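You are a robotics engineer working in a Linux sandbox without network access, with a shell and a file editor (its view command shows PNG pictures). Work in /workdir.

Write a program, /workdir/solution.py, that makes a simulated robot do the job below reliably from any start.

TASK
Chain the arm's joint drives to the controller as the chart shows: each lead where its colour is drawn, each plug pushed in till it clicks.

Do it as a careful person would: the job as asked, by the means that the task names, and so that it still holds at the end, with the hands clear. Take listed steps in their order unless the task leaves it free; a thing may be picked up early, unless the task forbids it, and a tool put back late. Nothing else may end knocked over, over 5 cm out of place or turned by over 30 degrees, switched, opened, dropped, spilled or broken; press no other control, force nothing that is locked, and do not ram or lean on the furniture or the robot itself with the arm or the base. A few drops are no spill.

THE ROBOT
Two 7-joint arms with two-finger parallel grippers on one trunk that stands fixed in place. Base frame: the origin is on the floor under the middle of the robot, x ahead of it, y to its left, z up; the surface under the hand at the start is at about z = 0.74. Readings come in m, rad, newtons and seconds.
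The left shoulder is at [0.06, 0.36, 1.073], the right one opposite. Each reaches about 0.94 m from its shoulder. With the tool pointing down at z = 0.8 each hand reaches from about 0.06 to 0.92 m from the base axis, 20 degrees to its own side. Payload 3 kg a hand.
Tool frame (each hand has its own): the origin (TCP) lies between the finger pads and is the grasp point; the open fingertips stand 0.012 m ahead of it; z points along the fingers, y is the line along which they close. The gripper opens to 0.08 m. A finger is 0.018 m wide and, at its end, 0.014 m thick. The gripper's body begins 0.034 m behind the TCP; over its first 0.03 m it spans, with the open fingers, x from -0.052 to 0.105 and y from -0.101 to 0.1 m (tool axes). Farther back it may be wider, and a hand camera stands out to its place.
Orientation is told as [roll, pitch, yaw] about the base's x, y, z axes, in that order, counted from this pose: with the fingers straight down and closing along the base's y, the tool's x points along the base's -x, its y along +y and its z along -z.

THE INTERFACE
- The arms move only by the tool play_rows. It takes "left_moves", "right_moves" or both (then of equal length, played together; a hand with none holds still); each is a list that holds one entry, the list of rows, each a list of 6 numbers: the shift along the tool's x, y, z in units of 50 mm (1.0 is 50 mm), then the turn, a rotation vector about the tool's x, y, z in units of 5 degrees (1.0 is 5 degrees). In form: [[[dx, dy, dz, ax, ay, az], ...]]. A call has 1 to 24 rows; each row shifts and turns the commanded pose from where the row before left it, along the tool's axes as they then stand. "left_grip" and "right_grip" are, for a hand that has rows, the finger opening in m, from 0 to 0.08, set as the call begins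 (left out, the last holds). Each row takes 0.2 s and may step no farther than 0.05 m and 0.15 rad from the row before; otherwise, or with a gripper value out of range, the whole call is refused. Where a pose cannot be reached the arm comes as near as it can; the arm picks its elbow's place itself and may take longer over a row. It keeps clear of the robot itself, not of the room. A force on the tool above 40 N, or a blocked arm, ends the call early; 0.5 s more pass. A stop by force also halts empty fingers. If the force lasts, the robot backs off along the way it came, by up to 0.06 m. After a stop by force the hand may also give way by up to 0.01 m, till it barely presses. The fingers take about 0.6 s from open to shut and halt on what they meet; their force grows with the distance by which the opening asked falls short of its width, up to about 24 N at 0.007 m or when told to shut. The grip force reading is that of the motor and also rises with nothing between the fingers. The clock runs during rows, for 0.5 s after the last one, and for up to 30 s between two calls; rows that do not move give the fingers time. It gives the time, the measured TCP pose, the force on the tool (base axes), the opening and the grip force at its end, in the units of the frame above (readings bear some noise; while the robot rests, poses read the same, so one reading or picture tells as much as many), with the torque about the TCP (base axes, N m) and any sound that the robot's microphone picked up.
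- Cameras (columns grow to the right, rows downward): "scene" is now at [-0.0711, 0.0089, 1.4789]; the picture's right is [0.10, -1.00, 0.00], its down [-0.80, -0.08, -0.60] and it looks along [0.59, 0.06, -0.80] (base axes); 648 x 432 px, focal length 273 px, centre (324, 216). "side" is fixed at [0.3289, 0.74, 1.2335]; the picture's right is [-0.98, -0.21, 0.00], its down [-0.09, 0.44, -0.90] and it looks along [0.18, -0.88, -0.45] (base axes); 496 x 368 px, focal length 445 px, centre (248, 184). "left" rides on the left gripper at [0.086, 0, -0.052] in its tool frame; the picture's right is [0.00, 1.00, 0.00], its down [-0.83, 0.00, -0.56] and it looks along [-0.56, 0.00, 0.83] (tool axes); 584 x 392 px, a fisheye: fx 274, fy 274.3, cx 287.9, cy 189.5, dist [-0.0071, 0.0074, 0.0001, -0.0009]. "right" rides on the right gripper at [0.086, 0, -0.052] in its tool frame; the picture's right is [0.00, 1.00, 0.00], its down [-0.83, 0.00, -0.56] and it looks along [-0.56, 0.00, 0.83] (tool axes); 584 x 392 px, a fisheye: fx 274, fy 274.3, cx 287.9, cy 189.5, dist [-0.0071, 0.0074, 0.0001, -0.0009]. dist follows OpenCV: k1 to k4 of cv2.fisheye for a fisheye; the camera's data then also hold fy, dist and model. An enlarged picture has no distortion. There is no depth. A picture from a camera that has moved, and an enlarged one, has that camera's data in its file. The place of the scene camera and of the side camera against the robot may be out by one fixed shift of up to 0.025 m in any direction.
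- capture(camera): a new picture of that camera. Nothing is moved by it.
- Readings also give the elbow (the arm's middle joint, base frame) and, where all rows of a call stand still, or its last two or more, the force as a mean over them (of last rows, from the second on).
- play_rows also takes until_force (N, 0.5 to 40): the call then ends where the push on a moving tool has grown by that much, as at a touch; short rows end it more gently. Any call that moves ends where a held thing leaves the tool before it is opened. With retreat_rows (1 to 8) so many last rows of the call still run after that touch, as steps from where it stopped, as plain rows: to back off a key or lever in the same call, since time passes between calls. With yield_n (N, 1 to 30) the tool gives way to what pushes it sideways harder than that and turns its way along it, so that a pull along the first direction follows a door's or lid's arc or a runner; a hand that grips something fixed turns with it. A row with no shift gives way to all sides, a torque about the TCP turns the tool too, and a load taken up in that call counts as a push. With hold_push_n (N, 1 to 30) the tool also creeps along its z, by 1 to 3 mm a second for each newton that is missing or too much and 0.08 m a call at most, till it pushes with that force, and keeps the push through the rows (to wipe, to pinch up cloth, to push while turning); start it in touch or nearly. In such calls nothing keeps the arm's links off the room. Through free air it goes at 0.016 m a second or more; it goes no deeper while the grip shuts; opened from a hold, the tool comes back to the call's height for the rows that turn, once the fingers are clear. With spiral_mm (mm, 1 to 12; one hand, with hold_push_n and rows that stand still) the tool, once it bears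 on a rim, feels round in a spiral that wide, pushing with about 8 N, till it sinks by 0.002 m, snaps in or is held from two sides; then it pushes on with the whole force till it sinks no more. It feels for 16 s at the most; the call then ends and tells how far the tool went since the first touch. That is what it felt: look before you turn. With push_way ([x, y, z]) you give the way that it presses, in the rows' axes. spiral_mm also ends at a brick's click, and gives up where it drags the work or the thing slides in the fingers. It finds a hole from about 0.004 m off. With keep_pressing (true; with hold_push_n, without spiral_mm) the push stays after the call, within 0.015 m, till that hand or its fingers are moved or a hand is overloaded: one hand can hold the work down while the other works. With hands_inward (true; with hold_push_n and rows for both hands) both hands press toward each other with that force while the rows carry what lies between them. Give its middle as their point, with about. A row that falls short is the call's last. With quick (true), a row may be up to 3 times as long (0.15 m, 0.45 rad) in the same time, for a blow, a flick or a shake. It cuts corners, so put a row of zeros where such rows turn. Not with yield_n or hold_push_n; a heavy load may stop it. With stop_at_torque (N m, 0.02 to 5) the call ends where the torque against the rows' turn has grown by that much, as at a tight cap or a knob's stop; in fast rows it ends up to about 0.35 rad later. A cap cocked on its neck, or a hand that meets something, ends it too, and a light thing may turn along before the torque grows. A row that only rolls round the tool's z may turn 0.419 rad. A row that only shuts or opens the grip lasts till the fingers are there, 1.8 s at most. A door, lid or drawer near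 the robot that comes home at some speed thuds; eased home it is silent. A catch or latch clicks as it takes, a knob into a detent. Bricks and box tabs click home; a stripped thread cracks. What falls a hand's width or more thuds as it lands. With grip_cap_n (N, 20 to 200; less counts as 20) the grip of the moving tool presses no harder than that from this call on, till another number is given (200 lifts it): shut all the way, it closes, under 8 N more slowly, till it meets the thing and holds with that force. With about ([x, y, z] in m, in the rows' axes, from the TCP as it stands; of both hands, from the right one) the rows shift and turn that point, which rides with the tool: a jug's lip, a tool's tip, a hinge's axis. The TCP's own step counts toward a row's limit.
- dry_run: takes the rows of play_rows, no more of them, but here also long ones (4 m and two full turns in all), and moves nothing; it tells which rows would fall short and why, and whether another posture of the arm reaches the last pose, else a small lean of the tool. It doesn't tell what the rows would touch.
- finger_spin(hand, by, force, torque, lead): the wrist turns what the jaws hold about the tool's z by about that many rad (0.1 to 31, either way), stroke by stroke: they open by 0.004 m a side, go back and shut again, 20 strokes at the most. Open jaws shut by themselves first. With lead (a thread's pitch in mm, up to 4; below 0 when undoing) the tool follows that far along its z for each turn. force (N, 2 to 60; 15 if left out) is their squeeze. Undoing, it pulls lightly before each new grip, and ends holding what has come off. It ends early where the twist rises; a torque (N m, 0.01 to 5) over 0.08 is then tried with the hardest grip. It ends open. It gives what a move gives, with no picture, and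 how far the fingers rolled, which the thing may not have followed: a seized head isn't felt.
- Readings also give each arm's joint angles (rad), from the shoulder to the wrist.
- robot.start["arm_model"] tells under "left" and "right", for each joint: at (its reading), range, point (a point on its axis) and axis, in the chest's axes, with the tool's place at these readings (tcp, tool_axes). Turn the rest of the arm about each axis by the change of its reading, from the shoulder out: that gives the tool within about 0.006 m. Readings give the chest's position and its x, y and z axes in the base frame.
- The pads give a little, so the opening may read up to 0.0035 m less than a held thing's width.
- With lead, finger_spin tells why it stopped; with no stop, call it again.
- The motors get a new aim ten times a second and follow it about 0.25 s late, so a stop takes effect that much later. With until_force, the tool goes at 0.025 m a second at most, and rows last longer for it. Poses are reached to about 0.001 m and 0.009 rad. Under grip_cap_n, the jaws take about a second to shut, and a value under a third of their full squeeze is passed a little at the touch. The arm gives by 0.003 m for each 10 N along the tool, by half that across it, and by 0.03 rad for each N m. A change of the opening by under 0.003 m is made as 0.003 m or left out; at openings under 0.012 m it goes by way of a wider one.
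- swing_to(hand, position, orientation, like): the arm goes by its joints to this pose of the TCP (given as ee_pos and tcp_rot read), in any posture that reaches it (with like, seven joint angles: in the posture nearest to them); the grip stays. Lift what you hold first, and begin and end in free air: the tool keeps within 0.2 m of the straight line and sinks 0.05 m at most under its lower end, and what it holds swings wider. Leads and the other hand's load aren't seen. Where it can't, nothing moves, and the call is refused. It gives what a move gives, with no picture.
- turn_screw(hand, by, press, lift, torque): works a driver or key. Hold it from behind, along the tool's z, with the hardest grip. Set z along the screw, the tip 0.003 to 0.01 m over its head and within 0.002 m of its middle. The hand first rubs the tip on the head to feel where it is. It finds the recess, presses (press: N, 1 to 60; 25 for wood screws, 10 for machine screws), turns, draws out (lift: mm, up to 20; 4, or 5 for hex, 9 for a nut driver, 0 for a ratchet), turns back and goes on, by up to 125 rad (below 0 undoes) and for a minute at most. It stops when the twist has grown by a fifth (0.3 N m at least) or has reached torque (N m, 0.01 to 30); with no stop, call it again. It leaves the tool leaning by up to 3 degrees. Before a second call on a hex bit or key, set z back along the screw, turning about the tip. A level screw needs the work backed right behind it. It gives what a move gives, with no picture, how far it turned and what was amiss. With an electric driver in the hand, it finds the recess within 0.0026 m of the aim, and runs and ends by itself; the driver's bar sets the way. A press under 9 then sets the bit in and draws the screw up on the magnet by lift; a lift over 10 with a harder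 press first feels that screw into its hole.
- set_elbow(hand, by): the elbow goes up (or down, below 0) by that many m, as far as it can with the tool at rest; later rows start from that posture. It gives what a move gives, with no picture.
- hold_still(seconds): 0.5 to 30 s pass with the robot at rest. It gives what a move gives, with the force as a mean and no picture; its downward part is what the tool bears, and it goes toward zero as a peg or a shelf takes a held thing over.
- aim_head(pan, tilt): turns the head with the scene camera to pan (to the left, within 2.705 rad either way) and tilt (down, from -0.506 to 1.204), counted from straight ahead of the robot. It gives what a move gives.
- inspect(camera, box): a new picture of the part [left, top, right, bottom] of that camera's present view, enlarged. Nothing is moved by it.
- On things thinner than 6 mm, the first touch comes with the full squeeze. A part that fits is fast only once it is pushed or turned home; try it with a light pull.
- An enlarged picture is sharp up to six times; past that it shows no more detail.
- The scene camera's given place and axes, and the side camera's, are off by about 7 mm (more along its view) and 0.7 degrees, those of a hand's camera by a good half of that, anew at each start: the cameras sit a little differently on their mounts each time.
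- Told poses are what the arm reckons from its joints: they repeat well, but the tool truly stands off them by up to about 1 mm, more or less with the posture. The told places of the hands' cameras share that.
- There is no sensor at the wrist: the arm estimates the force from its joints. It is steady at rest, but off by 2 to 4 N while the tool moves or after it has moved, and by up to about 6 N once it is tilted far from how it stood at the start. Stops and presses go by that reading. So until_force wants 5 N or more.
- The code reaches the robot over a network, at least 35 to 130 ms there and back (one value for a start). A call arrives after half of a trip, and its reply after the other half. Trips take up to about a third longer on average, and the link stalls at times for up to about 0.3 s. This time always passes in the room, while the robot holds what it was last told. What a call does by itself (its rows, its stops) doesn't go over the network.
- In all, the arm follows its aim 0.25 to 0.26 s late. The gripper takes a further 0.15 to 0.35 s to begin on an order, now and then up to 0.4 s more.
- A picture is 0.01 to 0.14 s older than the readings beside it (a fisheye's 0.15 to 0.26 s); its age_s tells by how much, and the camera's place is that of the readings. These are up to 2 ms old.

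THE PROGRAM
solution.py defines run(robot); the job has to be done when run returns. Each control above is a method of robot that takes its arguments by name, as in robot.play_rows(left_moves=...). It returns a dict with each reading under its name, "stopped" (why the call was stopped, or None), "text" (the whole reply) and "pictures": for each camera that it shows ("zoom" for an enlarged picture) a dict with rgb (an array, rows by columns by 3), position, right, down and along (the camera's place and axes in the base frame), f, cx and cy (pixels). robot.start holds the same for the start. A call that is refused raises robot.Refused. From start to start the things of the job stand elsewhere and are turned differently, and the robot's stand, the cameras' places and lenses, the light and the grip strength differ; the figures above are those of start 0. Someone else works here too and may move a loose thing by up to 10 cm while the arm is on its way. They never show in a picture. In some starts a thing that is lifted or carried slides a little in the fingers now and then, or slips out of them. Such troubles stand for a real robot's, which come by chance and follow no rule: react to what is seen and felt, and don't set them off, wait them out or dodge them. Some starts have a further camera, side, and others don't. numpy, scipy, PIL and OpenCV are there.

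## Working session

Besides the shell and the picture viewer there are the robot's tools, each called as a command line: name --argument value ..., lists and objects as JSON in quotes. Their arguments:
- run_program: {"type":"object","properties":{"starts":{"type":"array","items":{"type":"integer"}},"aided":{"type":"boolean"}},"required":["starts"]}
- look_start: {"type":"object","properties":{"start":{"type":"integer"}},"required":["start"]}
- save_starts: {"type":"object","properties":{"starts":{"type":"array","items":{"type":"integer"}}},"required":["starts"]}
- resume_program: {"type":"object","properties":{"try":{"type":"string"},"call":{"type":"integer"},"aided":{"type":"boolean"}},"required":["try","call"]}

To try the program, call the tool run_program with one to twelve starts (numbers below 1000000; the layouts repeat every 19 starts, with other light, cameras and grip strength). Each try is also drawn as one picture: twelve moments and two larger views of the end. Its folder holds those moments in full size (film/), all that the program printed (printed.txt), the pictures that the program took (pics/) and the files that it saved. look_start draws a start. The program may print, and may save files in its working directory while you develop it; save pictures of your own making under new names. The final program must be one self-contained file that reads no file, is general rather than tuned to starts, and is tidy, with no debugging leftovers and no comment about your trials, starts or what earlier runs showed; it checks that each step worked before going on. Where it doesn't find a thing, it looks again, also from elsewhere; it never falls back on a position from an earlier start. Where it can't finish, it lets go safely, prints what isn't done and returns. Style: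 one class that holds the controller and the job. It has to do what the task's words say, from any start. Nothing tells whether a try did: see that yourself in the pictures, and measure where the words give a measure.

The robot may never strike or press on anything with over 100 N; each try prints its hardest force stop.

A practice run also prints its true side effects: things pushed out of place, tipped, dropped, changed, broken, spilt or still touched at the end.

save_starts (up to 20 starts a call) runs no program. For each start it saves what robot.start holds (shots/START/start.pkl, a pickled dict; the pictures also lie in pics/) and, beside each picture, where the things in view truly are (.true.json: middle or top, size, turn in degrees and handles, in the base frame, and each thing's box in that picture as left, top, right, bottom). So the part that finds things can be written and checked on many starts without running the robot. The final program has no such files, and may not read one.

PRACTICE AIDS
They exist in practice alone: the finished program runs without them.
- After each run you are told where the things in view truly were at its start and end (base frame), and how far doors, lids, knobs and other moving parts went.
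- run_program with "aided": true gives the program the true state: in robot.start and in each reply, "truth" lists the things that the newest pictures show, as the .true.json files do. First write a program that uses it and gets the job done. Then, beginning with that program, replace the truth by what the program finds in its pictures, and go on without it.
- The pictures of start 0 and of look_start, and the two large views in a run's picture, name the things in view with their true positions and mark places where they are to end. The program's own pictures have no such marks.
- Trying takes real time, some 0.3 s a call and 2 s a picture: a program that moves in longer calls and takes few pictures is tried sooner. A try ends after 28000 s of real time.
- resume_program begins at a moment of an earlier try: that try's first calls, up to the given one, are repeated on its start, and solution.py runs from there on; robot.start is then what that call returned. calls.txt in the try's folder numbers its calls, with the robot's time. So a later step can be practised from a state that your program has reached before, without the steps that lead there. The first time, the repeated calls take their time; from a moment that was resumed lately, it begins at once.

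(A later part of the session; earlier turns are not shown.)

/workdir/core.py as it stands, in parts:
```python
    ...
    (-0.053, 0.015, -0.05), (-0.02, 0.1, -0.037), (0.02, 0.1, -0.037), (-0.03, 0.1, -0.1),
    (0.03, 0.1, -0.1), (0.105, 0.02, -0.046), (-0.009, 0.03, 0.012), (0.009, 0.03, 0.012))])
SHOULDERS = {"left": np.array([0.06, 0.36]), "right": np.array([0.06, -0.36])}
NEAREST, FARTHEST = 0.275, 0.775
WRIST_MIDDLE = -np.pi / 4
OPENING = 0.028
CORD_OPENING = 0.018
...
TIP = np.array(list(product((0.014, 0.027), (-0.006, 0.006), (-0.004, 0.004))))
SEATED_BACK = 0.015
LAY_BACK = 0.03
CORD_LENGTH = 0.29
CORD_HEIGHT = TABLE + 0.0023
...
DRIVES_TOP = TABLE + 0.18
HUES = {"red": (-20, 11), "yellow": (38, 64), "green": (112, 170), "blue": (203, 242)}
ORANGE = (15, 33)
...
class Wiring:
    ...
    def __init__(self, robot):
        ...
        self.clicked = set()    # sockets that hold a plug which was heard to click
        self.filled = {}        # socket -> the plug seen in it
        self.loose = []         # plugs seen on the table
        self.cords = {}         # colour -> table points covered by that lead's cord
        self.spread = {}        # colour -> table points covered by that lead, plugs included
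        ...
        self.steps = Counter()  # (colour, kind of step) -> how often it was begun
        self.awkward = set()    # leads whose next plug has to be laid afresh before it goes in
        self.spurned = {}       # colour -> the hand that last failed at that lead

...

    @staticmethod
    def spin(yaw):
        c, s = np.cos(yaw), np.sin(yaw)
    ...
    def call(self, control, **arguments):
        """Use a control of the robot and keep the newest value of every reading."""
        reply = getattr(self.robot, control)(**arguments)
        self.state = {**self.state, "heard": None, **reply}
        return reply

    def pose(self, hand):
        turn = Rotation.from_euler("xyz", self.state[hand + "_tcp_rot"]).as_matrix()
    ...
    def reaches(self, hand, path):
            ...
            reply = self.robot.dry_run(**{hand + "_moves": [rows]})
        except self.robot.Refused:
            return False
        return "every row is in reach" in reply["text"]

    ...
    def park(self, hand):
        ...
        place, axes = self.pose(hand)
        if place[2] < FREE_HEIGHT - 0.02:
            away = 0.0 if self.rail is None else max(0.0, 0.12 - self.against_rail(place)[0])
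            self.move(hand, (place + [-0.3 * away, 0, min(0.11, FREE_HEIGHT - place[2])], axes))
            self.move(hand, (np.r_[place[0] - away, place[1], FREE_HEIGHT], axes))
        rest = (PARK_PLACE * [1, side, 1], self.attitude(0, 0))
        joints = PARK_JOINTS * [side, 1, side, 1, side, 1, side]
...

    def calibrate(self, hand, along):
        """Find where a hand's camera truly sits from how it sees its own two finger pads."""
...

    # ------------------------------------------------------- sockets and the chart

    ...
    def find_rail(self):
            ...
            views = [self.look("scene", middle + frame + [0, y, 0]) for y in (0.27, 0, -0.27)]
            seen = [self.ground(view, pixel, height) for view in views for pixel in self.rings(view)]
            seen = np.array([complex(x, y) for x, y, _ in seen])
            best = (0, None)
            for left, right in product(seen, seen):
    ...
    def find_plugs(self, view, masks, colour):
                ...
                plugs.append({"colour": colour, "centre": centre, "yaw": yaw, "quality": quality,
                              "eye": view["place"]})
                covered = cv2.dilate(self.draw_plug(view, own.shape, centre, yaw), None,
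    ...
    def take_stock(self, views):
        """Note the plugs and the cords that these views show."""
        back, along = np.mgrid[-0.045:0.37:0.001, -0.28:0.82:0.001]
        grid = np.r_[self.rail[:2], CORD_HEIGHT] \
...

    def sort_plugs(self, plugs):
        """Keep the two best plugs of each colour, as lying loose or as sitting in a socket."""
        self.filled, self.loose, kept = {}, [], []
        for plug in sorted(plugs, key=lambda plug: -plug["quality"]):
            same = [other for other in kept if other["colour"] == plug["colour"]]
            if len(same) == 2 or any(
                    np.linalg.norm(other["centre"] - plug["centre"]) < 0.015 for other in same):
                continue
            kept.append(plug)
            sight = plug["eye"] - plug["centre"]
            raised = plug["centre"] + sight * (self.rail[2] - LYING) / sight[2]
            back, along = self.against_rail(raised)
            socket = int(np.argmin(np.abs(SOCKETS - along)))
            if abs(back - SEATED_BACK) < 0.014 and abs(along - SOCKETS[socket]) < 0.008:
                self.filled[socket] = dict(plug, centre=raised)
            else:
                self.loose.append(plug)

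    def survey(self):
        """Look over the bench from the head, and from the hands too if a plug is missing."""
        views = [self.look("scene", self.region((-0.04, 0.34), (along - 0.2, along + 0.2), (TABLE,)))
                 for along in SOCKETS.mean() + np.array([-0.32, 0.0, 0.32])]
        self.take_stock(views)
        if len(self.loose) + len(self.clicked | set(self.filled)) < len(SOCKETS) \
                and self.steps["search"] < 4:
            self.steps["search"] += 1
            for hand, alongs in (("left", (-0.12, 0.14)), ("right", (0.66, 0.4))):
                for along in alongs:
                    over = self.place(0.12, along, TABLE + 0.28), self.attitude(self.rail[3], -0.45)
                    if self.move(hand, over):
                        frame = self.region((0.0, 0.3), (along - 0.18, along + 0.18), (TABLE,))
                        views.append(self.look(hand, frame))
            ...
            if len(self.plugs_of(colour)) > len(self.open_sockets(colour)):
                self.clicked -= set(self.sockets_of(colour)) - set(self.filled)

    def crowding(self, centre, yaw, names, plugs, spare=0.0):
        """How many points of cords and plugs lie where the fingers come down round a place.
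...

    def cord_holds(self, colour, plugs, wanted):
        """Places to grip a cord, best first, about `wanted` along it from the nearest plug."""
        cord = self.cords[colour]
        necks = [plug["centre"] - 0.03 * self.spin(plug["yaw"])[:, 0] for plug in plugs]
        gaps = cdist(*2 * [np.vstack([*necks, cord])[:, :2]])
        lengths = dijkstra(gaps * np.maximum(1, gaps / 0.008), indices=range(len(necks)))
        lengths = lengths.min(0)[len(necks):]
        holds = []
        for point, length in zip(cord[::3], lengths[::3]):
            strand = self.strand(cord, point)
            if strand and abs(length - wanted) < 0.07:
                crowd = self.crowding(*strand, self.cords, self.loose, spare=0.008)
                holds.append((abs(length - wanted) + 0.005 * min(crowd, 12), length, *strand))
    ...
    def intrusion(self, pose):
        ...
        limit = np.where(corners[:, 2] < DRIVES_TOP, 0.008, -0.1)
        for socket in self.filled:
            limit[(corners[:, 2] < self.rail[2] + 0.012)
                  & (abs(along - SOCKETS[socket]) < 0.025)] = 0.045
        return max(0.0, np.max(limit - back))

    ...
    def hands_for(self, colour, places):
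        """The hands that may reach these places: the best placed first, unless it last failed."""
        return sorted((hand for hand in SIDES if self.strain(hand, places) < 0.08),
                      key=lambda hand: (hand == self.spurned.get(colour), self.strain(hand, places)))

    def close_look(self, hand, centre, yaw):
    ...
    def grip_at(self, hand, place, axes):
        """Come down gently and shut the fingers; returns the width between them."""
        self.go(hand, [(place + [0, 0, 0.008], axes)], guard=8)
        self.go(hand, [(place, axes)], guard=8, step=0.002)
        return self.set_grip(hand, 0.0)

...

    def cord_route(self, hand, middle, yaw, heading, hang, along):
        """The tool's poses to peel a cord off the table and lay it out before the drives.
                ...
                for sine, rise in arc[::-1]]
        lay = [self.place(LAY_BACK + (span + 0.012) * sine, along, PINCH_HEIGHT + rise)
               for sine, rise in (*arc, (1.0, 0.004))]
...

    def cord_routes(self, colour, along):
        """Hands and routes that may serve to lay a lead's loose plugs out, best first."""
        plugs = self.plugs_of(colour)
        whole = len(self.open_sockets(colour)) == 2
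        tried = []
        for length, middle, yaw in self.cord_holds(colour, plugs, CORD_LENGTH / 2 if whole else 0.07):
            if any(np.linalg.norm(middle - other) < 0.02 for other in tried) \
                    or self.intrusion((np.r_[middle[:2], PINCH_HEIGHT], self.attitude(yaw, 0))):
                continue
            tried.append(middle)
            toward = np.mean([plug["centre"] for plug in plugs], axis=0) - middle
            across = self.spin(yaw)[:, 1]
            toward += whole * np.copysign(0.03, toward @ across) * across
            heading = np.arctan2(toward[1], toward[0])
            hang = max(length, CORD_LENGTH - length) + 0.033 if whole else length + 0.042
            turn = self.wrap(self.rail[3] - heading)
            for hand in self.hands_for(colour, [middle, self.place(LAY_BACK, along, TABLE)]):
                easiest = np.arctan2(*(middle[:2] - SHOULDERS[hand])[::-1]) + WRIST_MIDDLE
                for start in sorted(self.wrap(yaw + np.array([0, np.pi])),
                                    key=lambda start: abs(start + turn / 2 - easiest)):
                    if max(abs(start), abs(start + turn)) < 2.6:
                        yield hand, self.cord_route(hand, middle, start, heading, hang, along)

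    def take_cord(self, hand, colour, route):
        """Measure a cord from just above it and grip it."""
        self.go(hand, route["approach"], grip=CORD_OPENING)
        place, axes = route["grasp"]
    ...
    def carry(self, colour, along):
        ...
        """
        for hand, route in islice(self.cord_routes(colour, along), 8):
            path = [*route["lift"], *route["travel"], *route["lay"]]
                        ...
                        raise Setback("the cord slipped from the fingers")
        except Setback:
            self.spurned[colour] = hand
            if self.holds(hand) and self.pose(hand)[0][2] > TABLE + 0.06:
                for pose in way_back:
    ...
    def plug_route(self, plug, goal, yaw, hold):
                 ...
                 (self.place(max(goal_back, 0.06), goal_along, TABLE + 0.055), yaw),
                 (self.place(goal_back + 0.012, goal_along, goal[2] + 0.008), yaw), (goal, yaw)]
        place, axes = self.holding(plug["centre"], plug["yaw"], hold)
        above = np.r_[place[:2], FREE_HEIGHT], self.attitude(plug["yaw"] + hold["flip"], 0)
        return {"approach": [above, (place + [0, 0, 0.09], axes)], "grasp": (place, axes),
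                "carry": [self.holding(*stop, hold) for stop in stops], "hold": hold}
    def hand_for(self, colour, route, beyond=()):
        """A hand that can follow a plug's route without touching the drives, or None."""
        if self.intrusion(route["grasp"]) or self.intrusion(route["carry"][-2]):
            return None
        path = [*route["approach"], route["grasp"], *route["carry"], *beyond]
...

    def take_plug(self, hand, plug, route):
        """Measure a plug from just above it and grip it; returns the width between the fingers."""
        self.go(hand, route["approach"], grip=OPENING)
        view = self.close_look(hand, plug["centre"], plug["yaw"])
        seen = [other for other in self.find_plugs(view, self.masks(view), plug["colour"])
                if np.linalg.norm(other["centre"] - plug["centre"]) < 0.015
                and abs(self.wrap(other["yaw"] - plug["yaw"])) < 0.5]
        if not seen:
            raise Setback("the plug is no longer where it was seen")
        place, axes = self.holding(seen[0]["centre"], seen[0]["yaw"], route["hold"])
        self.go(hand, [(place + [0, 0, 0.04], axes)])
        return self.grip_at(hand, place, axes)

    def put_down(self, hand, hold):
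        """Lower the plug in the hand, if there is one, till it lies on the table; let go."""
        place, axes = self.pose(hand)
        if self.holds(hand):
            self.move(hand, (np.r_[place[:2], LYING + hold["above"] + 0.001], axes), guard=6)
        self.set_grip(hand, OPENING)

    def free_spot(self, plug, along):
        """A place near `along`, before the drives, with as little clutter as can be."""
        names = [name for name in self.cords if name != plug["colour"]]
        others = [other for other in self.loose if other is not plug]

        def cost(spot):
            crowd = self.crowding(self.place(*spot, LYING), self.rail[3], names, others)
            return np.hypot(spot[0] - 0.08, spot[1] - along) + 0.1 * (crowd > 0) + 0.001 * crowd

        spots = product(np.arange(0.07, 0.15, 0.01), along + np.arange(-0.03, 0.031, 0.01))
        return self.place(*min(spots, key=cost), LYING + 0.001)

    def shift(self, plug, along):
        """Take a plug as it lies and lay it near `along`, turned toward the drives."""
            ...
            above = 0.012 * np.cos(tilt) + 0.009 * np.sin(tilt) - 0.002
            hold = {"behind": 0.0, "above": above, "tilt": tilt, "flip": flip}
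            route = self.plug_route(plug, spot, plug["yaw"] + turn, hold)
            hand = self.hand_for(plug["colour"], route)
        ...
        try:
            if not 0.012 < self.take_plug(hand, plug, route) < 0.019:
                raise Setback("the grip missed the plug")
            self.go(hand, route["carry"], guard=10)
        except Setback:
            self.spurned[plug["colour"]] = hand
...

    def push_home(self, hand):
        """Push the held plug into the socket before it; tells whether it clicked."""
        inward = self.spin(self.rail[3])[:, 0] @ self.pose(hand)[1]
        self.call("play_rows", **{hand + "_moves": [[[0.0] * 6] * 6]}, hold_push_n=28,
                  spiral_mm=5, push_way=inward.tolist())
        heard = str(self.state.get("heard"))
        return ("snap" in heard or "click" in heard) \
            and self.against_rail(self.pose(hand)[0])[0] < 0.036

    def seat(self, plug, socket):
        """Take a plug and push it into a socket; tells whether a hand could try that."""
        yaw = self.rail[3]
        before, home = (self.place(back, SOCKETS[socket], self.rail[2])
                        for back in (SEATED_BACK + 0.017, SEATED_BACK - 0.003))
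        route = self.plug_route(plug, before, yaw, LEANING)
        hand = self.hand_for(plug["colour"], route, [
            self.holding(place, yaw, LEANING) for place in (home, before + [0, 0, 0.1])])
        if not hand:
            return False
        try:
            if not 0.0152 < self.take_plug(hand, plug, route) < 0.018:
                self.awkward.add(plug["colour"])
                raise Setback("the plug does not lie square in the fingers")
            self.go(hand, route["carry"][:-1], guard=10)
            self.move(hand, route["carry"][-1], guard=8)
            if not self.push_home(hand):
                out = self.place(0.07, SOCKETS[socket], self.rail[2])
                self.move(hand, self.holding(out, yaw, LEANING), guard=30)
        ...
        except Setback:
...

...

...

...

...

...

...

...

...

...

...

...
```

```bash
cd /workdir && cp core.py core_v2.py && cat > patch1.py <<'EOF'
import re
s=open('core.py').read()
def rep(a,b,n=1):
    global s
    assert s.count(a)==n,(s.count(a),a)
    s=s.replace(a,b)
def between(a,b,new):
    global s
    i=s.index(a); j=s.index(b,i)
    s=s[:i]+new+s[j:]
rep("(-0.009, 0.03, 0.012), (0.009, 0.03, 0.012))])","(-0.009, 0.027, 0.012), (0.009, 0.027, 0.012))])")
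rep("NEAREST, FARTHEST = 0.275, 0.775","NEAREST, FARTHEST = 0.26, 0.775")
rep("OPENING = 0.028","OPENING = 0.025")
rep("SEATED_BACK = 0.015\nLAY_BACK = 0.03\n","""FOOTPRINT = np.array([*product(np.arange(-0.014, 0.028, 0.004), (-0.008, 0, 0.008), (0,)),
                      (-0.019, 0, 0), (-0.024, 0, 0)])
SEATED_BACK = 0.015
""")
rep('HUES = {"red": (-20, 11), "yellow": (38, 64), "green": (112, 170), "blue": (203, 242)}',
    'HUES = {"red": (-20, 11), "yellow": (38, 85), "green": (105, 172), "blue": (195, 245)}')
rep("""        self.filled = {}        # socket -> the plug seen in it
        self.loose = []         # plugs seen on the table
""","""        self.filled = set()     # sockets in which a plug was last seen
        self.loose = []         # plugs that were last seen and have not clicked
""")
rep("""        self.awkward = set()    # leads whose next plug has to be laid afresh before it goes in
""","""        self.fails = Counter()  # colour -> how many steps in a row went wrong
""")
rep("""        reply = getattr(self.robot, control)(**arguments)
""","""        try:
            reply = getattr(self.robot, control)(**arguments)
        except self.robot.Refused as refusal:
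            raise Setback(f"{control} was refused") from refusal
""")
between("        if place[2] < FREE_HEIGHT - 0.02:\n","        rest = (PARK_PLACE","""        if self.rail is not None and place[2] < FREE_HEIGHT - 0.02:
            away = max(0.0, 0.12 - self.against_rail(place)[0])
            yaw = np.arctan2(-axes[0, 1], axes[1, 1])
            for share in (0.2, 1.0):
                spot = place + share * np.array([-away, 0, FREE_HEIGHT - place[2]])
                self.move(hand, (spot, axes) if away else self.eased(hand, spot, yaw))
""")
rep("""            except self.robot.Refused:
                self.move(hand, rest)
""","""            except Setback:
                self.move(hand, rest)
""")
between("    def calibrate(self, hand, along):","    # ------------------------------------------------------- sockets",'''    def mount_from_pads(self, hand, view):
        """The offset of a hand's camera that makes two dark patches the finger pads, or None."""
        image = view["image"] / self.white[hand]
        dark = np.uint8((image.max(2) < 0.52) & (np.ptp(image, axis=2) < 0.12))
        dark = cv2.morphologyEx(dark, cv2.MORPH_OPEN, np.ones((5, 5), np.uint8))
        hulls = [cv2.convexHull(blob) for blob in self.blobs(dark, 0.015 * view["f"] ** 2)]
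        reach = self.state[hand + "_grip_width"] / 2 + 0.0048
        pads = np.array([[-0.0002, -reach, 0.002], [-0.0002, reach, 0.002]])
        pads = view["place"] + (pads - CAMERA_PLACE) @ CAMERA_AXES @ view["axes"].T

        def mount(free):
            return np.r_[free[:3], 0, 0, free[3]]

        def misfit(free, seen):
            return (self.project(self.corrected(view, mount(free)), pads) - seen).ravel()

        best = (1.0, None)
        for pair in combinations(hulls, 2):
            seen = np.array(sorted(map(tuple, map(self.centroid, pair))))
            free = least_squares(misfit, np.zeros(4), x_scale=0.001, args=(seen,)).x
            sizes = np.array([cv2.contourArea(hull) for hull in pair]) / view["f"] ** 2
            sizes *= ((pads[0] - view["place"]) @ view["axes"][:, 2] - free[2]) ** 2
            oddness = np.max(np.abs(free) / [0.012, 0.012, 0.02, 0.025])
            if oddness < best[0] and 0.00022 < sizes.min() and sizes.max() < 0.00034:
                best = (oddness, mount(free))
        return best[1]

    def calibrate(self, hand, along):
        """Find where a hand's camera truly sits from how it sees its own two finger pads."""
        self.mount[hand] = np.zeros(6)
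        frame = np.array(list(product((-0.03, 0.03), (-0.05, 0.05), (0.002,))))
        for back, aside in product((0.16, 0.19, 0.13), (0.0, 0.04, -0.04)):
            over = self.place(back, along + aside, TABLE + 0.19)
            if self.move(hand, (over, self.attitude(self.rail[3], -0.7)), grip=0.05):
                place, axes = self.pose(hand)
                view = self.look(hand, place + frame @ axes.T)
                self.white[hand] = np.median(view["image"][:250].reshape(-1, 3), axis=0)
                mount = self.mount_from_pads(hand, view)
                if mount is not None:
                    self.mount[hand] = mount
                    return
        raise Setback(f"the {hand} camera does not see the finger pads")

''')
rep("back, along = np.mgrid[-0.045:0.37:0.001","back, along = np.mgrid[-0.06:0.37:0.001")
between("    def sort_plugs(self, plugs):","    def survey(self):",'''    def sort_plugs(self, plugs):
        """Keep the two best plugs of each colour, and tell those in sockets from the others."""
        self.filled, self.loose, kept = set(), [], []
        for plug in sorted(plugs, key=lambda plug: -plug["quality"]):
            same = [other for other in kept if other["colour"] == plug["colour"]]
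            if len(same) == 2 or any(
                    np.linalg.norm(other["centre"] - plug["centre"]) < 0.015 for other in same):
                continue
            kept.append(plug)
            sight = plug["eye"] - plug["centre"]
            back, along = self.against_rail(
                plug["centre"] + sight * (self.rail[2] - LYING) / sight[2])
            socket = int(np.argmin(np.abs(SOCKETS - along)))
            if abs(back - SEATED_BACK) > 0.013 or abs(along - SOCKETS[socket]) > 0.008:
                self.loose.append(plug)
                continue
            self.filled.add(socket)
            if socket not in self.clicked:
                centre = self.place(max(back, SEATED_BACK + 0.001), SOCKETS[socket], self.rail[2])
                self.loose.append(dict(plug, centre=centre, yaw=self.rail[3], stuck=True))

''')
rep('''"eye": view["place"]})''','''"eye": view["place"], "stuck": False})''')
rep('''        views = [self.look("scene", self.region((-0.04, 0.34), (along - 0.2, along + 0.2), (TABLE,)))
                 for along in SOCKETS.mean() + np.array([-0.32, 0.0, 0.32])]
        self.take_stock(views)
        if len(self.loose) + len(self.clicked | set(self.filled)) < len(SOCKETS) \\
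                and self.steps["search"] < 4:
''','''        frames = [self.region((-0.07, 0.34), (along - 0.2, along + 0.2), (TABLE,))
                  for along in SOCKETS.mean() + np.array([-0.32, 0.0, 0.32])]
        views = [self.look("scene", frame) for frame in frames]
        self.take_stock(views)
        if len(self.loose) + len(self.clicked) < len(SOCKETS) and self.steps["search"] < 4:
''')
rep('''                    over = self.place(0.12, along, TABLE + 0.28), self.attitude(self.rail[3], -0.45)
                    if self.move(hand, over):
''','''                    over = self.place(0.12, along, TABLE + 0.28)
                    if self.move(hand, (over, self.attitude(self.rail[3], -0.45))):
''')
rep("set(self.sockets_of(colour)) - set(self.filled)","set(self.sockets_of(colour)) - self.filled")
between("    def crowding(self, centre","    @staticmethod\n    def strand",'''    def footprints(self, plugs):
        return np.concatenate([np.zeros((0, 3))] + [
            plug["centre"] + FOOTPRINT @ self.spin(plug["yaw"]).T for plug in plugs])

    def count_within(self, points, centre, yaw, aheads, asides):
        """How many points lie within these distances ahead of a place and to either side of it."""
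        ahead, aside, _ = ((points - centre) @ self.spin(yaw)).T
        return np.sum((aheads[0] < ahead) & (ahead < aheads[1])
                      & (asides[0] <= abs(aside)) & (abs(aside) < asides[1]))

    def crowding(self, plug, centre, yaw, colours):
        """How much of these cords and of the other plugs hinders taking a plug at this place."""
        cords = np.concatenate([self.cords[colour] for colour in colours])
        others = self.footprints(other for other in self.loose if other is not plug)
        return self.count_within(cords, centre, yaw, (-0.024, 0.028), (0, 0.017)) \\
            + 4 * self.count_within(others, centre, yaw, (-0.024, 0.004), (0, 0.028))

''')
rep('''        holds = []
        for point, length in zip(cord[::3], lengths[::3]):
''','''        clutter = np.concatenate([*self.cords.values(), self.footprints(self.loose)])
        holds = []
        for point, length in zip(cord[::3], lengths[::3]):
''')
rep("crowd = self.crowding(*strand, self.cords, self.loose, spare=0.008)","crowd = self.count_within(clutter, *strand, (-0.013, 0.013), (0.008, 0.026))")
rep('''        for socket in self.filled:
            limit[(corners[:, 2] < self.rail[2] + 0.012)
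                  & (abs(along - SOCKETS[socket]) < 0.025)] = 0.045
''','''        for socket in self.clicked:
            limit[(corners[:, 2] < self.rail[2] + 0.012)
                  & (abs(along - SOCKETS[socket]) < 0.012)] = 0.06
''')
rep('''        return sorted((hand for hand in SIDES if self.strain(hand, places) < 0.08),
                      key=lambda hand: (hand == self.spurned.get(colour), self.strain(hand, places)))
''','''        strains = {hand: self.strain(hand, places) for hand in SIDES}
        return sorted((hand for hand in SIDES if strains[hand] < 0.08),
                      key=lambda hand: (hand == self.spurned.get(colour), strains[hand]))
''')
rep('''        self.go(hand, [(place + [0, 0, 0.008], axes)], guard=8)
        self.go(hand, [(place, axes)], guard=8, step=0.002)
''','''        self.go(hand, [(place + [0, 0, 0.008], axes)], guard=8)
        self.go(hand, [(place, axes)], guard=8, step=0.002)
''')
rep("def cord_route(self, hand, middle, yaw, heading, hang, along):","def cord_route(self, hand, middle, yaw, heading, hang, back, along):")
rep("self.place(LAY_BACK + (span + 0.012) * sine","self.place(back + (span + 0.012) * sine")
between("    def cord_routes(self, colour, along):","    def take_cord(",'''    def cord_routes(self, colour, along):
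        """Hands and routes that may serve to lay a lead's loose plugs out, best first."""
        plugs = self.plugs_of(colour)
        whole = len(self.open_sockets(colour)) == 2
        backs = (0.045, 0.028) if SOCKETS[0] <= along <= SOCKETS[-1] else (0.02,)
        tried = []
        for length, middle, yaw in self.cord_holds(colour, CORD_LENGTH / 2 if whole else 0.07):
            if any(np.linalg.norm(middle - other) < 0.02 for other in tried) \\
                    or self.intrusion((np.r_[middle[:2], PINCH_HEIGHT], self.attitude(yaw, 0))):
                continue
            tried.append(middle)
            toward = np.mean([plug["centre"] for plug in plugs], axis=0) - middle
            across = self.spin(yaw)[:, 1]
            toward += whole * np.copysign(0.03, toward @ across) * across
            heading = np.arctan2(toward[1], toward[0])
            hang = max(length, CORD_LENGTH - length) + 0.033 if whole else length + 0.042
            turn = self.wrap(self.rail[3] - heading)
            ends = [middle, self.place(0.03, along, TABLE), self.place(hang, along, TABLE)]
            for back, hand in product(backs, self.hands_for(colour, ends)):
                easiest = np.arctan2(*(middle[:2] - SHOULDERS[hand])[::-1]) + WRIST_MIDDLE
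                for start in sorted(self.wrap(yaw + np.array([0, np.pi])),
                                    key=lambda start: abs(start + turn / 2 - easiest)):
                    if max(abs(start), abs(start + turn)) < 2.6:
                        yield hand, self.cord_route(hand, middle, start, heading, hang, back, along)

''')
rep('''    def cord_holds(self, colour, plugs, wanted):
        """Places to grip a cord, best first, about `wanted` along it from the nearest plug."""
        cord = self.cords[colour]
        necks = [plug["centre"] - 0.03 * self.spin(plug["yaw"])[:, 0] for plug in plugs]
''','''    def cord_holds(self, colour, wanted):
        """Places to grip a cord, best first, about `wanted` along it from the nearest plug."""
        cord = self.cords[colour]
        necks = [plug["centre"] - 0.03 * self.spin(plug["yaw"])[:, 0]
                 for plug in self.plugs_of(colour)]
''')
rep("islice(self.cord_routes(colour, along), 8)","islice(self.cord_routes(colour, along), 20)")
rep('''                 (self.place(goal_back + 0.012, goal_along, goal[2] + 0.008), yaw), (goal, yaw)]
''','''                 (self.place(goal_back + 0.012, goal_along, goal[2] + 0.008), yaw), (goal, yaw)]
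        if plug["stuck"]:
            stops = stops[-1:]
''')
rep('''        if self.intrusion(route["grasp"]) or self.intrusion(route["carry"][-2]):
''','''        if max(self.intrusion(route["grasp"]), self.intrusion(route["carry"][-1])) > 0.006:
''')
between("    def take_plug(self, hand, plug, route):","    def put_down(",'''    def take_plug(self, hand, plug, route):
        """Measure a plug from just above it and grip it; returns the hold that came of it."""
        self.go(hand, route["approach"], grip=OPENING)
        if not plug["stuck"]:
            view = self.close_look(hand, plug["centre"], plug["yaw"])
            seen = [other for other in self.find_plugs(view, self.masks(view), plug["colour"])
                    if np.linalg.norm(other["centre"] - plug["centre"]) < 0.015
                    and abs(self.wrap(other["yaw"] - plug["yaw"])) < 0.5]
            if not seen:
                raise Setback("the plug is no longer where it was seen")
            plug = seen[0]
        place, axes = self.holding(plug["centre"], plug["yaw"], route["hold"])
        self.go(hand, [(place + [0, 0, 0.04], axes)])
        if not 0.012 < self.grip_at(hand, place, axes) < 0.019:
            raise Setback("the grip missed the plug")
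        offset = (self.pose(hand)[0] - plug["centre"]) @ self.spin(plug["yaw"])
        return dict(route["hold"], behind=-offset[0], above=offset[2])

''')
between("    def free_spot(self, plug, along):","    def shift(",'''    def free_spot(self, plug, along):
        """A place near `along`, before the drives, with as little clutter as can be."""
        colours = [colour for colour in HUES if colour != plug["colour"]]

        def cost(spot):
            crowd = self.crowding(plug, self.place(*spot, LYING), self.rail[3], colours)
            return np.hypot(spot[0] - 0.08, spot[1] - along) + 0.1 * (crowd > 0) + 0.001 * crowd

        spots = product(np.arange(0.07, 0.15, 0.01), along + np.arange(-0.03, 0.031, 0.01))
        return self.place(*min(spots, key=cost), LYING + 0.001)

''')
rep('''            hold = {"behind": 0.0, "above": above, "tilt": tilt, "flip": flip}
''','''            hold = {"behind": 0.02 * np.sin(tilt) * np.cos(flip), "above": above,
                    "tilt": tilt, "flip": flip}
''')
rep('''            if not 0.012 < self.take_plug(hand, plug, route) < 0.019:
                raise Setback("the grip missed the plug")
            self.go(hand, route["carry"], guard=10)
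''','''            hold = self.take_plug(hand, plug, route)
            path = self.plug_route(plug, spot, plug["yaw"] + turn, hold)["carry"]
            self.go(hand, path[:-1], guard=10)
            self.move(hand, path[-1], guard=6)
''')
between("    def push_home(self, hand):","    # ----------------------------------------------------------------------- job",'''    def push_home(self, hand):
        """Push the held plug into the socket before it; tells whether it clicked."""
        for force, spiral in ((28, 5), (30, 8)):
            inward = self.spin(self.rail[3])[:, 0] @ self.pose(hand)[1]
            self.call("play_rows", **{hand + "_moves": [[[0.0] * 6] * 6]}, hold_push_n=force,
                      spiral_mm=spiral, push_way=inward.tolist())
            if any(sound in str(self.state["heard"]) for sound in ("snap", "click")):
                return self.against_rail(self.pose(hand)[0])[0] < 0.037
        return False

    def seat(self, plug, socket):
        """Take a plug and push it into a socket; tells whether a hand could try that."""
        yaw = self.rail[3]
        outside, before, home = (self.place(SEATED_BACK + gap, SOCKETS[socket], self.rail[2])
                                 for gap in (0.065, 0.017, -0.003))
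        route = self.plug_route(plug, before, yaw, LEANING)
        hand = self.hand_for(plug["colour"], route, [
            self.holding(place, yaw, LEANING) for place in (home, outside + [0, 0, 0.1])])
        if not hand:
            return False
        hold = LEANING
        try:
            hold = self.take_plug(hand, plug, route)
            if self.state[hand + "_grip_width"] < 0.0152:
                raise Setback("the plug lies on its side")
            path = self.plug_route(plug, before, yaw, hold)["carry"]
            self.go(hand, path[:-1], guard=10)
            self.move(hand, path[-1], guard=30 if plug["stuck"] else 8)
            if not self.holds(hand):
                raise Setback("the plug slipped from the fingers")
            if not self.push_home(hand):
                self.go(hand, [self.holding(outside, yaw, hold)], guard=30)
                raise Setback("the plug did not click")
            self.clicked.add(socket)
        except Setback:
            self.spurned[plug["colour"]] = hand
            raise
        finally:
            self.put_down(hand, hold)
            self.park(hand)
        return True

''')
rep('''        """Lower the plug in the hand, if there is one, till it lies on the table; let go."""
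        place, axes = self.pose(hand)
        if self.holds(hand):
''','''        """Let go of a plug; lower it to the table first, unless it sits in a socket."""
        place, axes = self.pose(hand)
        if self.holds(hand) and self.against_rail(place)[0] > 0.042:
''')
between("    def astray(self, colour):","    def obstruction(",'''    def astray(self, colour):
        """Whether a lead has no plug in and does not lie neatly before its own sockets."""
        plugs, home = self.plugs_of(colour), self.home(colour)
        if len(self.open_sockets(colour)) < 2 or not plugs or any(plug["stuck"] for plug in plugs):
            return False
        backs, alongs = self.against_rail(np.array([plug["centre"] for plug in plugs]))
        untidy = backs.max() > 0.125 or max(map(self.askew, plugs)) > 0.6
        return np.abs(alongs - SLOTS[home]).max() > 0.085 or (untidy and self.steps[colour, home] < 2)

    def askew(self, plug):
        return abs(self.wrap(plug["yaw"] - self.rail[3]))

    def handy(self, plug):
        """Whether a plug can be taken as it lies and be put into a socket."""
        return plug["stuck"] or (self.askew(plug) < 1.6
                                 and self.crowding(plug, plug["centre"], plug["yaw"], HUES) < 4)

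    def ready(self, colour):
        """Whether a lead can be plugged in without any other being moved first."""
        tangled = any(self.astray(other) for pair in self.stacked if colour in pair
                      for other in pair)
        return not (tangled or self.astray(colour)) and all(map(self.handy, self.plugs_of(colour)))

    def room(self, plug):
        """The distance from a plug to the nearest plug of another lead."""
        others = [other["centre"] for other in self.loose if other["colour"] != plug["colour"]]
        others += [self.place(SEATED_BACK, SOCKETS[socket], LYING)
                   for socket in self.clicked - set(self.sockets_of(plug["colour"]))]
        return min((np.linalg.norm(other - plug["centre"]) for other in others), default=1.0)

''')
rep('''holds = self.cord_holds(colour, self.plugs_of(colour), CORD_LENGTH / 2)''','''holds = self.cord_holds(colour, CORD_LENGTH / 2)''')
rep("self.place(LAY_BACK + 0.19, SLOTS[now], TABLE)","self.place(0.215, SLOTS[now], TABLE)")
rep("ends = [start, self.place(LAY_BACK, SLOTS[slot], TABLE)]","ends = [start, self.place(0.03, SLOTS[slot], TABLE)]")
rep("200 * max(0, strain)","100 * max(0, strain)")
between("    def bring(self, colour, slot):","    def run(self):",'''    def bring(self, colour, slot):
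        """Carry a lead to a slot; where that keeps failing, draw it part of the way by a plug."""
        if self.fails[colour] % 3 == 2 or not self.carry(colour, SLOTS[slot]):
            plugs = self.plugs_of(colour)
            plug = plugs[self.steps[colour, "any"] % len(plugs)]
            along = self.against_rail(plug["centre"])[1]
            self.shift(plug, np.clip(SLOTS[slot], along - 0.1, along + 0.1))

    def connect(self, colour):
        """Seat a plug of a lead, or else lay its plugs out so that one can be seated.

        The plug with less room goes first, because its mate then swings outward.
        """
        plugs, sockets = self.plugs_of(colour), self.open_sockets(colour)
        if len(plugs) < len(sockets):
            along = self.against_rail(plugs[0]["centre"])[1]
            sockets = sorted(sockets, key=lambda socket: abs(SOCKETS[socket] - along))
        pairs = sorted(zip(plugs, sockets),
                       key=lambda pair: (not pair[0]["stuck"], self.room(pair[0])))
        for plug, socket in pairs:
            if (plug["stuck"] or self.fails[colour] % 3 < 2) and self.handy(plug) \\
                    and self.seat(plug, socket):
                return
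        self.steps[colour, "laying"] += 1
        by_cord = self.steps[colour, "laying"] % 2 == len(sockets) - 1
        if not (by_cord and self.carry(colour, SOCKETS[sockets].mean())):
            self.shift(pairs[-1][0], SOCKETS[pairs[-1][1]])

    def wire(self):
        """Lay each lead before its sockets and plug it in; look and plan before every step."""
        for _ in range(60):
            self.survey()
            leads = [colour for colour in self.order if self.open_sockets(colour)
                     and self.plugs_of(colour) and self.steps[colour, "any"] < 15]
            if not leads:
                return
            ready = [colour for colour in leads if self.ready(colour)]
            colour, slot = (ready[0], None) if ready else self.plan(leads)
            colour = colour or leads[0]
            self.steps.update([(colour, "any"), (colour, slot)])
            try:
                if slot is None:
                    self.connect(colour)
                else:
                    self.bring(colour, slot)
                self.fails[colour] = 0
            except Setback as setback:
                self.fails[colour] += 1
                print(f"{colour} lead: {setback}; looking again")

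''')
rep("except (Setback, self.robot.Refused) as trouble:","except Setback as trouble:")
rep('''        print(f"Not plugged in: {', '.join(undone)}" if undone else "All four leads are plugged in.")''',
'''        print(f"Not plugged in: {', '.join(undone)}." if undone else "All leads are plugged in.")''')
open('core.py','w').write(s)
EOF
python3 patch1.py && grep -n "LAY_BACK\|awkward" core.py; python3 -m pyflakes core.py 2>/dev/null; python3 -c "import core"; awk 'length>100{print FILENAME": "FNR}' core.py; cat vt1.py
```

```text
core.py: 370
core.py: 942
from top import *
import time
for s in range(12):
    L=pickle.load(open(f'runs/007_start{s}/log.pkl','rb'))
    w=Wiring(types.SimpleNamespace(start={'pictures':{}})); w.order=['yellow','blue','red','green']
    v=w.view_of('scene',L[4]['pic'])
    x,y,_=np.moveaxis(w.ground_map(v,TABLE),2,0)
    w.white['scene']=np.median(v['image'][(abs(x-.52)<.1)&(abs(y)<.3)],axis=0)
    R=[w.ground(vv,p,.774) for vv in (w.view_of('scene',l['pic']) for l in L[7:9]) for p in w.rings(vv)]
    R=np.array(R); x0=np.median(R[:,0]); R=R[abs(R[:,0]-x0)<.012]
    w.rail=np.array([x0,R[:,1].max(),.774,0])
    w.take_stock([w.view_of('scene',l['pic']) for l in L[5:7]]); t1=time.time()
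    st=w.order
    print(s,np.round(w.rail[:2],2),len(w.loose),[(a[0],b[0]) for a,b in w.stacked],[c[0] for c in st],w.plan(st),end=' ')
    for c in HUES:
        r=next(w.cord_routes(c,SLOTS[w.home(c)]),None)
        print(c[0], r and r[0][0], None if r is None else '%.3f'%(r[1]["lift"][-2][0][2]-PINCH_HEIGHT),end=' ')
    print('%.1f'%(time.time()-t1))
```

```bash
cd /workdir && python3 - <<'EOF'
s=open('core.py').read()
a='''            seen = [self.ground(view, pixel, height) for view in views for pixel in self.rings(view)]
'''
b='''            seen = [self.ground(view, pixel, height)
                    for view in views for pixel in self.rings(view)]
'''
assert a in s; s=s.replace(a,b)
a='''        return np.abs(alongs - SLOTS[home]).max() > 0.085 or (untidy and self.steps[colour, home] < 2)
'''
b='''        elsewhere = np.abs(alongs - SLOTS[home]).max() > 0.085
        return elsewhere or (untidy and self.steps[colour, home] < 2)
'''
assert a in s; s=s.replace(a,b)
open('core.py','w').write(s)
EOF
python3 vt1.py
cat > vt2.py <<'EOF'
# floor tape or other colour inside the bench region of the start pictures
from core import *
import pickle,types,json,glob
for s in range(19):
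    st=pickle.load(open(f'shots/{s}/start.pkl','rb'))
    w=Wiring(types.SimpleNamespace(start=st)); v=w.view_of('scene',st['pictures']['scene'])
    T=json.load(open(glob.glob(f'shots/{s}/pics/*scene.true.json')[0])); T=T if isinstance(T,list) else T.get('things',T)
    x,y,_=np.moveaxis(w.ground_map(v,TABLE),2,0)
    w.white['scene']=np.median(v['image'][(abs(x-.52)<.1)&(abs(y)<.3)],axis=0)
    ch=[t for t in T if 'chart' in t['name']][0]; c=ch.get('centre') or ch.get('top')
    m=w.masks(v); reg=(x>c[0]-.24-.37)&(x<c[0]-.24+.06)&(abs(y)<.72)
    for t in T:
        if 'network' in t['name']:
            l,tp,r,b=[int(k) for k in t['box']]; reg[max(tp-4,0):b+5,max(l-4,0):r+5]=False
    print(s,np.round(c,2),{k:(int((m[k]&reg).sum()),np.round([x[m[k]&reg].mean(),y[m[k]&reg].mean()],2).tolist()) for k in HUES if (m[k]&reg).sum()>0})
EOF
python3 vt2.py
```

```text
0 [0.6  0.24] 8 [] ['y', 'b', 'r', 'g'] ('red', 5) r l 0.178 y l 0.179 g r 0.179 b r 0.178 0.6
1 [0.67 0.3 ] 8 [('b', 'g')] ['y', 'b', 'r', 'g'] ('blue', 4) r r 0.179 y l 0.178 g r 0.191 b l 0.178 0.6
2 [0.7 0.3] 8 [] ['y', 'b', 'r', 'g'] ('yellow', 4) r r 0.178 y l 0.180 g r 0.179 b l 0.179 0.7
3 [0.53 0.39] 8 [] ['y', 'b', 'r', 'g'] ('green', 4) r l 0.178 y l 0.178 g r 0.178 b r 0.179 0.6
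4 [0.66 0.24] 8 [] ['y', 'b', 'r', 'g'] ('red', 5) r r 0.178 y l 0.178 g r 0.178 b l 0.178 0.7
5 [0.68 0.23] 8 [] ['y', 'b', 'r', 'g'] ('red', 5) r r 0.178 y l 0.178 g r 0.178 b l 0.179 0.6
6 [0.74 0.23] 8 [] ['y', 'b', 'r', 'g'] ('blue', 4) r r 0.178 y l 0.178 g r 0.178 b l 0.178 0.7
7 [0.54 0.23] 8 [] ['y', 'b', 'r', 'g'] ('red', 5) r r 0.180 y l 0.178 g r 0.178 b r 0.178 0.6
8 [0.6 0.2] 8 [('b', 'g'), ('r', 'y')] ['y', 'b', 'r', 'g'] ('blue', 5) r l 0.182 y l 0.229 g r 0.178 b r 0.178 0.7
9 [0.62 0.19] 8 [('b', 'g'), ('r', 'y')] ['y', 'b', 'r', 'g'] ('blue', 4) r r 0.179 y l 0.179 g r 0.208 b r 0.178 0.8
10 [0.72 0.3 ] 8 [('b', 'g')] ['y', 'b', 'r', 'g'] ('blue', 4) r r 0.178 y l 0.178 g r 0.206 b l 0.179 0.7
11 [0.69 0.3 ] 8 [] ['y', 'b', 'r', 'g'] ('blue', 4) r r 0.178 y l 0.179 g r 0.178 b l 0.178 0.6
0 [0.85 0.1  0.87] {}Traceback (most recent call last):
  File "/workdir/vt2.py", line 10, in <module>
    ch=[t for t in T if 'chart' in t['name']][0]; c=ch.get('centre') or ch.get('top')
       ~~~~~~~~~~~~~~~~~~~~~~~~~~~~~~~~~~~~~~^^^
IndexError: list index out of range
```

```bash
cd /workdir && python3 - <<'EOF'
s=open('vt2.py').read()
s=s.replace("ch=[t for t in T if 'chart' in t['name']][0]; c=ch.get('centre') or ch.get('top')","c=[max(t['centre'][0] for t in T if 'plug' in t['name'])+.06+.24,0]")
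open('vt2.py','w').write(s)
EOF
python3 vt2.py
cat > exp_reach.py <<'EOF'


def run(robot):
    w = Wiring(robot)
    for hand in SIDES: w.park(hand)
    w.order = list(HUES)
    out = open("reach.txt", "w")
    for x, y, sockets in ((.51,.39,(0,1,2,7)),(.56,.39,(0,1,2)),(.61,.39,(0,1)),(.51,.29,(0,1,7)),(.56,.29,(0,1)),(.51,.19,(0,6,7)),(.56,.19,(0,6,7)),(.74,.29,(0,3,4,7)),(.74,.39,(0,5,6))):
        w.rail = np.array([x, y, .7745, 0])
        for socket in sockets:
            line = []
            for back, yaw in ((.09, 0), (.07, 20 if socket % 2 == 0 else -20)):
                plug = {"colour": "red", "centre": w.place(back, SOCKETS[socket], LYING), "yaw": np.radians(yaw), "stuck": False}
                outside, before, home = (w.place(SEATED_BACK + gap, SOCKETS[socket], w.rail[2]) for gap in (0.065, 0.017, -0.003))
                r = w.plug_route(plug, before, 0, LEANING)
                path = [*r["approach"], r["grasp"], *r["carry"], *[w.holding(p, 0, LEANING) for p in (home, outside + [0, 0, .1])]]
                wrists = [p - .2 * a[:, 2] for p, a in path]
                for hand in SIDES:
                    st = w.strain(hand, wrists)
                    if st > .1: continue
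                    ok = w.reaches(hand, path)
                    line.append("%s%d:%s(%.2f)" % (hand[0], back * 1e3, "Y" if ok else "n", st))
            print(x, y, socket, *line, file=out, flush=True)
EOF
cat core.py exp_reach.py > solution.py
```

```text
0 [0.85 0.  ] {}
1 [0.9 0. ] {}
2 [0.94 0.  ] {}
3 [0.77 0.  ] {}
4 [0.91 0.  ] {}
5 [0.91 0.  ] {}
6 [0.94 0.  ] {}
7 [0.76 0.  ] {}
8 [0.81 0.  ] {}
9 [0.86 0.  ] {}
10 [0.94 0.  ] {}
11 [0.91 0.  ] {}
12 [0.87 0.  ] {}
13 [0.88 0.  ] {}
14 [0.82 0.  ] {}
15 [0.8 0. ] {}
16 [0.81 0.  ] {}
17 [0.85 0.  ] {}
18 [0.94 0.  ] {}
```

run_program --starts '[0]'

```text
start 0: the program ran to its end; ended at 14 s after 107 calls; force stops 0; side effects: none; picture: runs/018_start0/film.png
truly, at the start (base frame, m): network lead middle [0.438, -0.098, 0.743]; network plug middle [0.541, -0.075, 0.747], turned -101.0 degrees; network plug middle [0.524, -0.158, 0.747], turned -101.0 degrees; network lead middle [0.373, 0.232, 0.743]; network plug middle [0.478, 0.22, 0.747], turned -120.0 degrees; network plug middle [0.436, 0.147, 0.747], turned -120.0 degrees; network lead middle [0.397, -0.277, 0.743]; network plug middle [0.497, -0.242, 0.747], turned -95.0 degrees; network plug middle [0.49, -0.326, 0.747], turned -95.0 degrees; network lead middle [0.457, 0.094, 0.743]; network plug middle [0.551, 0.153, 0.747], turned -91.0 degrees; network plug middle [0.55, 0.069, 0.747], turned -90.0 degrees; wiring chart middle [0.848, 0.098, 0.873], turned -86.0 degrees
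truly, at the end (base frame, m): network lead middle [0.438, -0.098, 0.743]; network plug middle [0.541, -0.075, 0.747], turned -101.0 degrees; network plug middle [0.524, -0.158, 0.747], turned -101.0 degrees; network lead middle [0.373, 0.232, 0.743]; network plug middle [0.478, 0.22, 0.747], turned -120.0 degrees; network plug middle [0.436, 0.147, 0.747], turned -120.0 degrees; network lead middle [0.397, -0.277, 0.743]; network plug middle [0.497, -0.242, 0.747], turned -95.0 degrees; network plug middle [0.49, -0.326, 0.747], turned -95.0 degrees; network lead middle [0.457, 0.094, 0.743]; network plug middle [0.551, 0.153, 0.747], turned -91.0 degrees; network plug middle [0.55, 0.069, 0.747], turned -90.0 degrees
```

```bash
cd /workdir && cat runs/018_start0/reach.txt
```

```text
0.51 0.39 0 l90:Y(-0.00) r90:n(0.05) l70:Y(-0.01) r70:n(0.06)
0.51 0.39 1 l90:Y(-0.01) r90:Y(-0.04) l70:Y(-0.02) r70:Y(-0.03)
0.51 0.39 2 l90:Y(-0.02) r90:Y(-0.08) l70:Y(-0.03) r70:Y(-0.07)
0.51 0.39 7 l90:Y(-0.16) r90:Y(-0.08) l70:Y(-0.15) r70:Y(-0.08)
0.56 0.39 0 l90:Y(-0.05) r90:n(0.07) l70:Y(-0.06) r70:n(0.08)
0.56 0.39 1 l90:Y(-0.06) r90:Y(-0.01) l70:Y(-0.07) r70:Y(0.00)
0.56 0.39 2 l90:Y(-0.07) r90:Y(-0.05) l70:Y(-0.08) r70:Y(-0.04)
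0.61 0.39 0 l90:Y(-0.10) r90:n(0.10) l70:Y(-0.11)
0.61 0.39 1 l90:Y(-0.11) r90:Y(0.01) l70:Y(-0.12) r70:n(0.03)
0.51 0.29 0 l90:Y(-0.01) r90:Y(-0.04) l70:Y(-0.02) r70:Y(-0.03)
0.51 0.29 1 l90:Y(-0.05) r90:Y(-0.13) l70:Y(-0.05) r70:Y(-0.11)
0.51 0.29 7 l90:Y(-0.08) r90:Y(-0.02) l70:Y(-0.07) r70:Y(-0.03)
0.56 0.29 0 l90:Y(-0.06) r90:Y(-0.01) l70:Y(-0.07) r70:Y(-0.01)
0.56 0.29 1 l90:Y(-0.09) r90:Y(-0.10) l70:Y(-0.10) r70:Y(-0.08)
0.51 0.19 0 l90:Y(-0.05) r90:Y(-0.12) l70:Y(-0.06) r70:Y(-0.12)
0.51 0.19 6 l90:Y(-0.08) r90:Y(-0.02) l70:Y(-0.06) r70:Y(-0.03)
0.51 0.19 7 l90:Y(0.01) r90:Y(0.00) l70:Y(0.02) r70:Y(-0.01)
0.56 0.19 0 l90:Y(-0.09) r90:Y(-0.10) l70:Y(-0.10) r70:Y(-0.09)
0.56 0.19 6 l90:Y(-0.05) r90:Y(-0.07) l70:Y(-0.04) r70:Y(-0.08)
0.56 0.19 7 l90:n(0.03) r90:Y(-0.05) l70:n(0.04) r70:Y(-0.06)
0.74 0.29 0 l90:Y(-0.19) r90:n(0.09) l70:Y(-0.17)
0.74 0.29 3 l90:Y(-0.12) r90:Y(-0.07) l70:Y(-0.10) r70:Y(-0.05)
0.74 0.29 4 l90:Y(-0.09) r90:Y(-0.09) l70:Y(-0.07) r70:Y(-0.08)
0.74 0.29 7 l90:n(0.06) r90:Y(-0.19) l70:n(0.07) r70:Y(-0.17)
0.74 0.39 0 l90:Y(-0.20) l70:Y(-0.18)
0.74 0.39 5 l90:Y(-0.09) r90:Y(-0.10) l70:Y(-0.08) r70:Y(-0.08)
0.74 0.39 6 l90:Y(-0.07) r90:Y(-0.12) l70:Y(-0.05) r70:Y(-0.10)
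```

```bash
cd /workdir && python3 - <<'EOF'
s=open('dbg.py').read()
s=s.replace("""        super().survey()
""","""        if self.state["clock"] > 1400: raise Setback("practice time cap")
        super().survey()
""")
s=s.replace("""        r = super().reaches(hand, path)
        if not r: note("   dry-"+hand[0])""","""        r = super().reaches(hand, path)
        if not r: note("   d"+hand[0])""")
s=s.replace(""""w", self.state[hand+"_grip_width"], "z %.4f" % self.pose(hand)[0][2], "j6\"""",""""w", self.state[hand+"_grip_width"], "z %.4f" % self.pose(hand)[0][2], "j6\"""")
s=s.replace("""note("   cord", hand, np.round(np.array(self.against_rail(route["grasp"][0]))*1e3),""","""note("   cord", hand, np.round(np.array(self.against_rail(route["grasp"][0]))*1e3), "b%d" % round(1e3*self.against_rail(route["lay"][-1][0])[0]),""")
s=s.replace("""    if "file" not in k: note("   PRINT", *[str(x)[:150] for x in a])
    _print(*a, **k)""","""    if "file" not in k: note("   PRINT", *[str(x)[:150] for x in a])
    if "file" in k or "looking again" not in str(a[0]): _print(*a, **k)""")
open('dbg.py','w').write(s)
EOF
cat core.py dbg.py > solution.py; python3 -c "import solution"
```

```text
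(no output)
```

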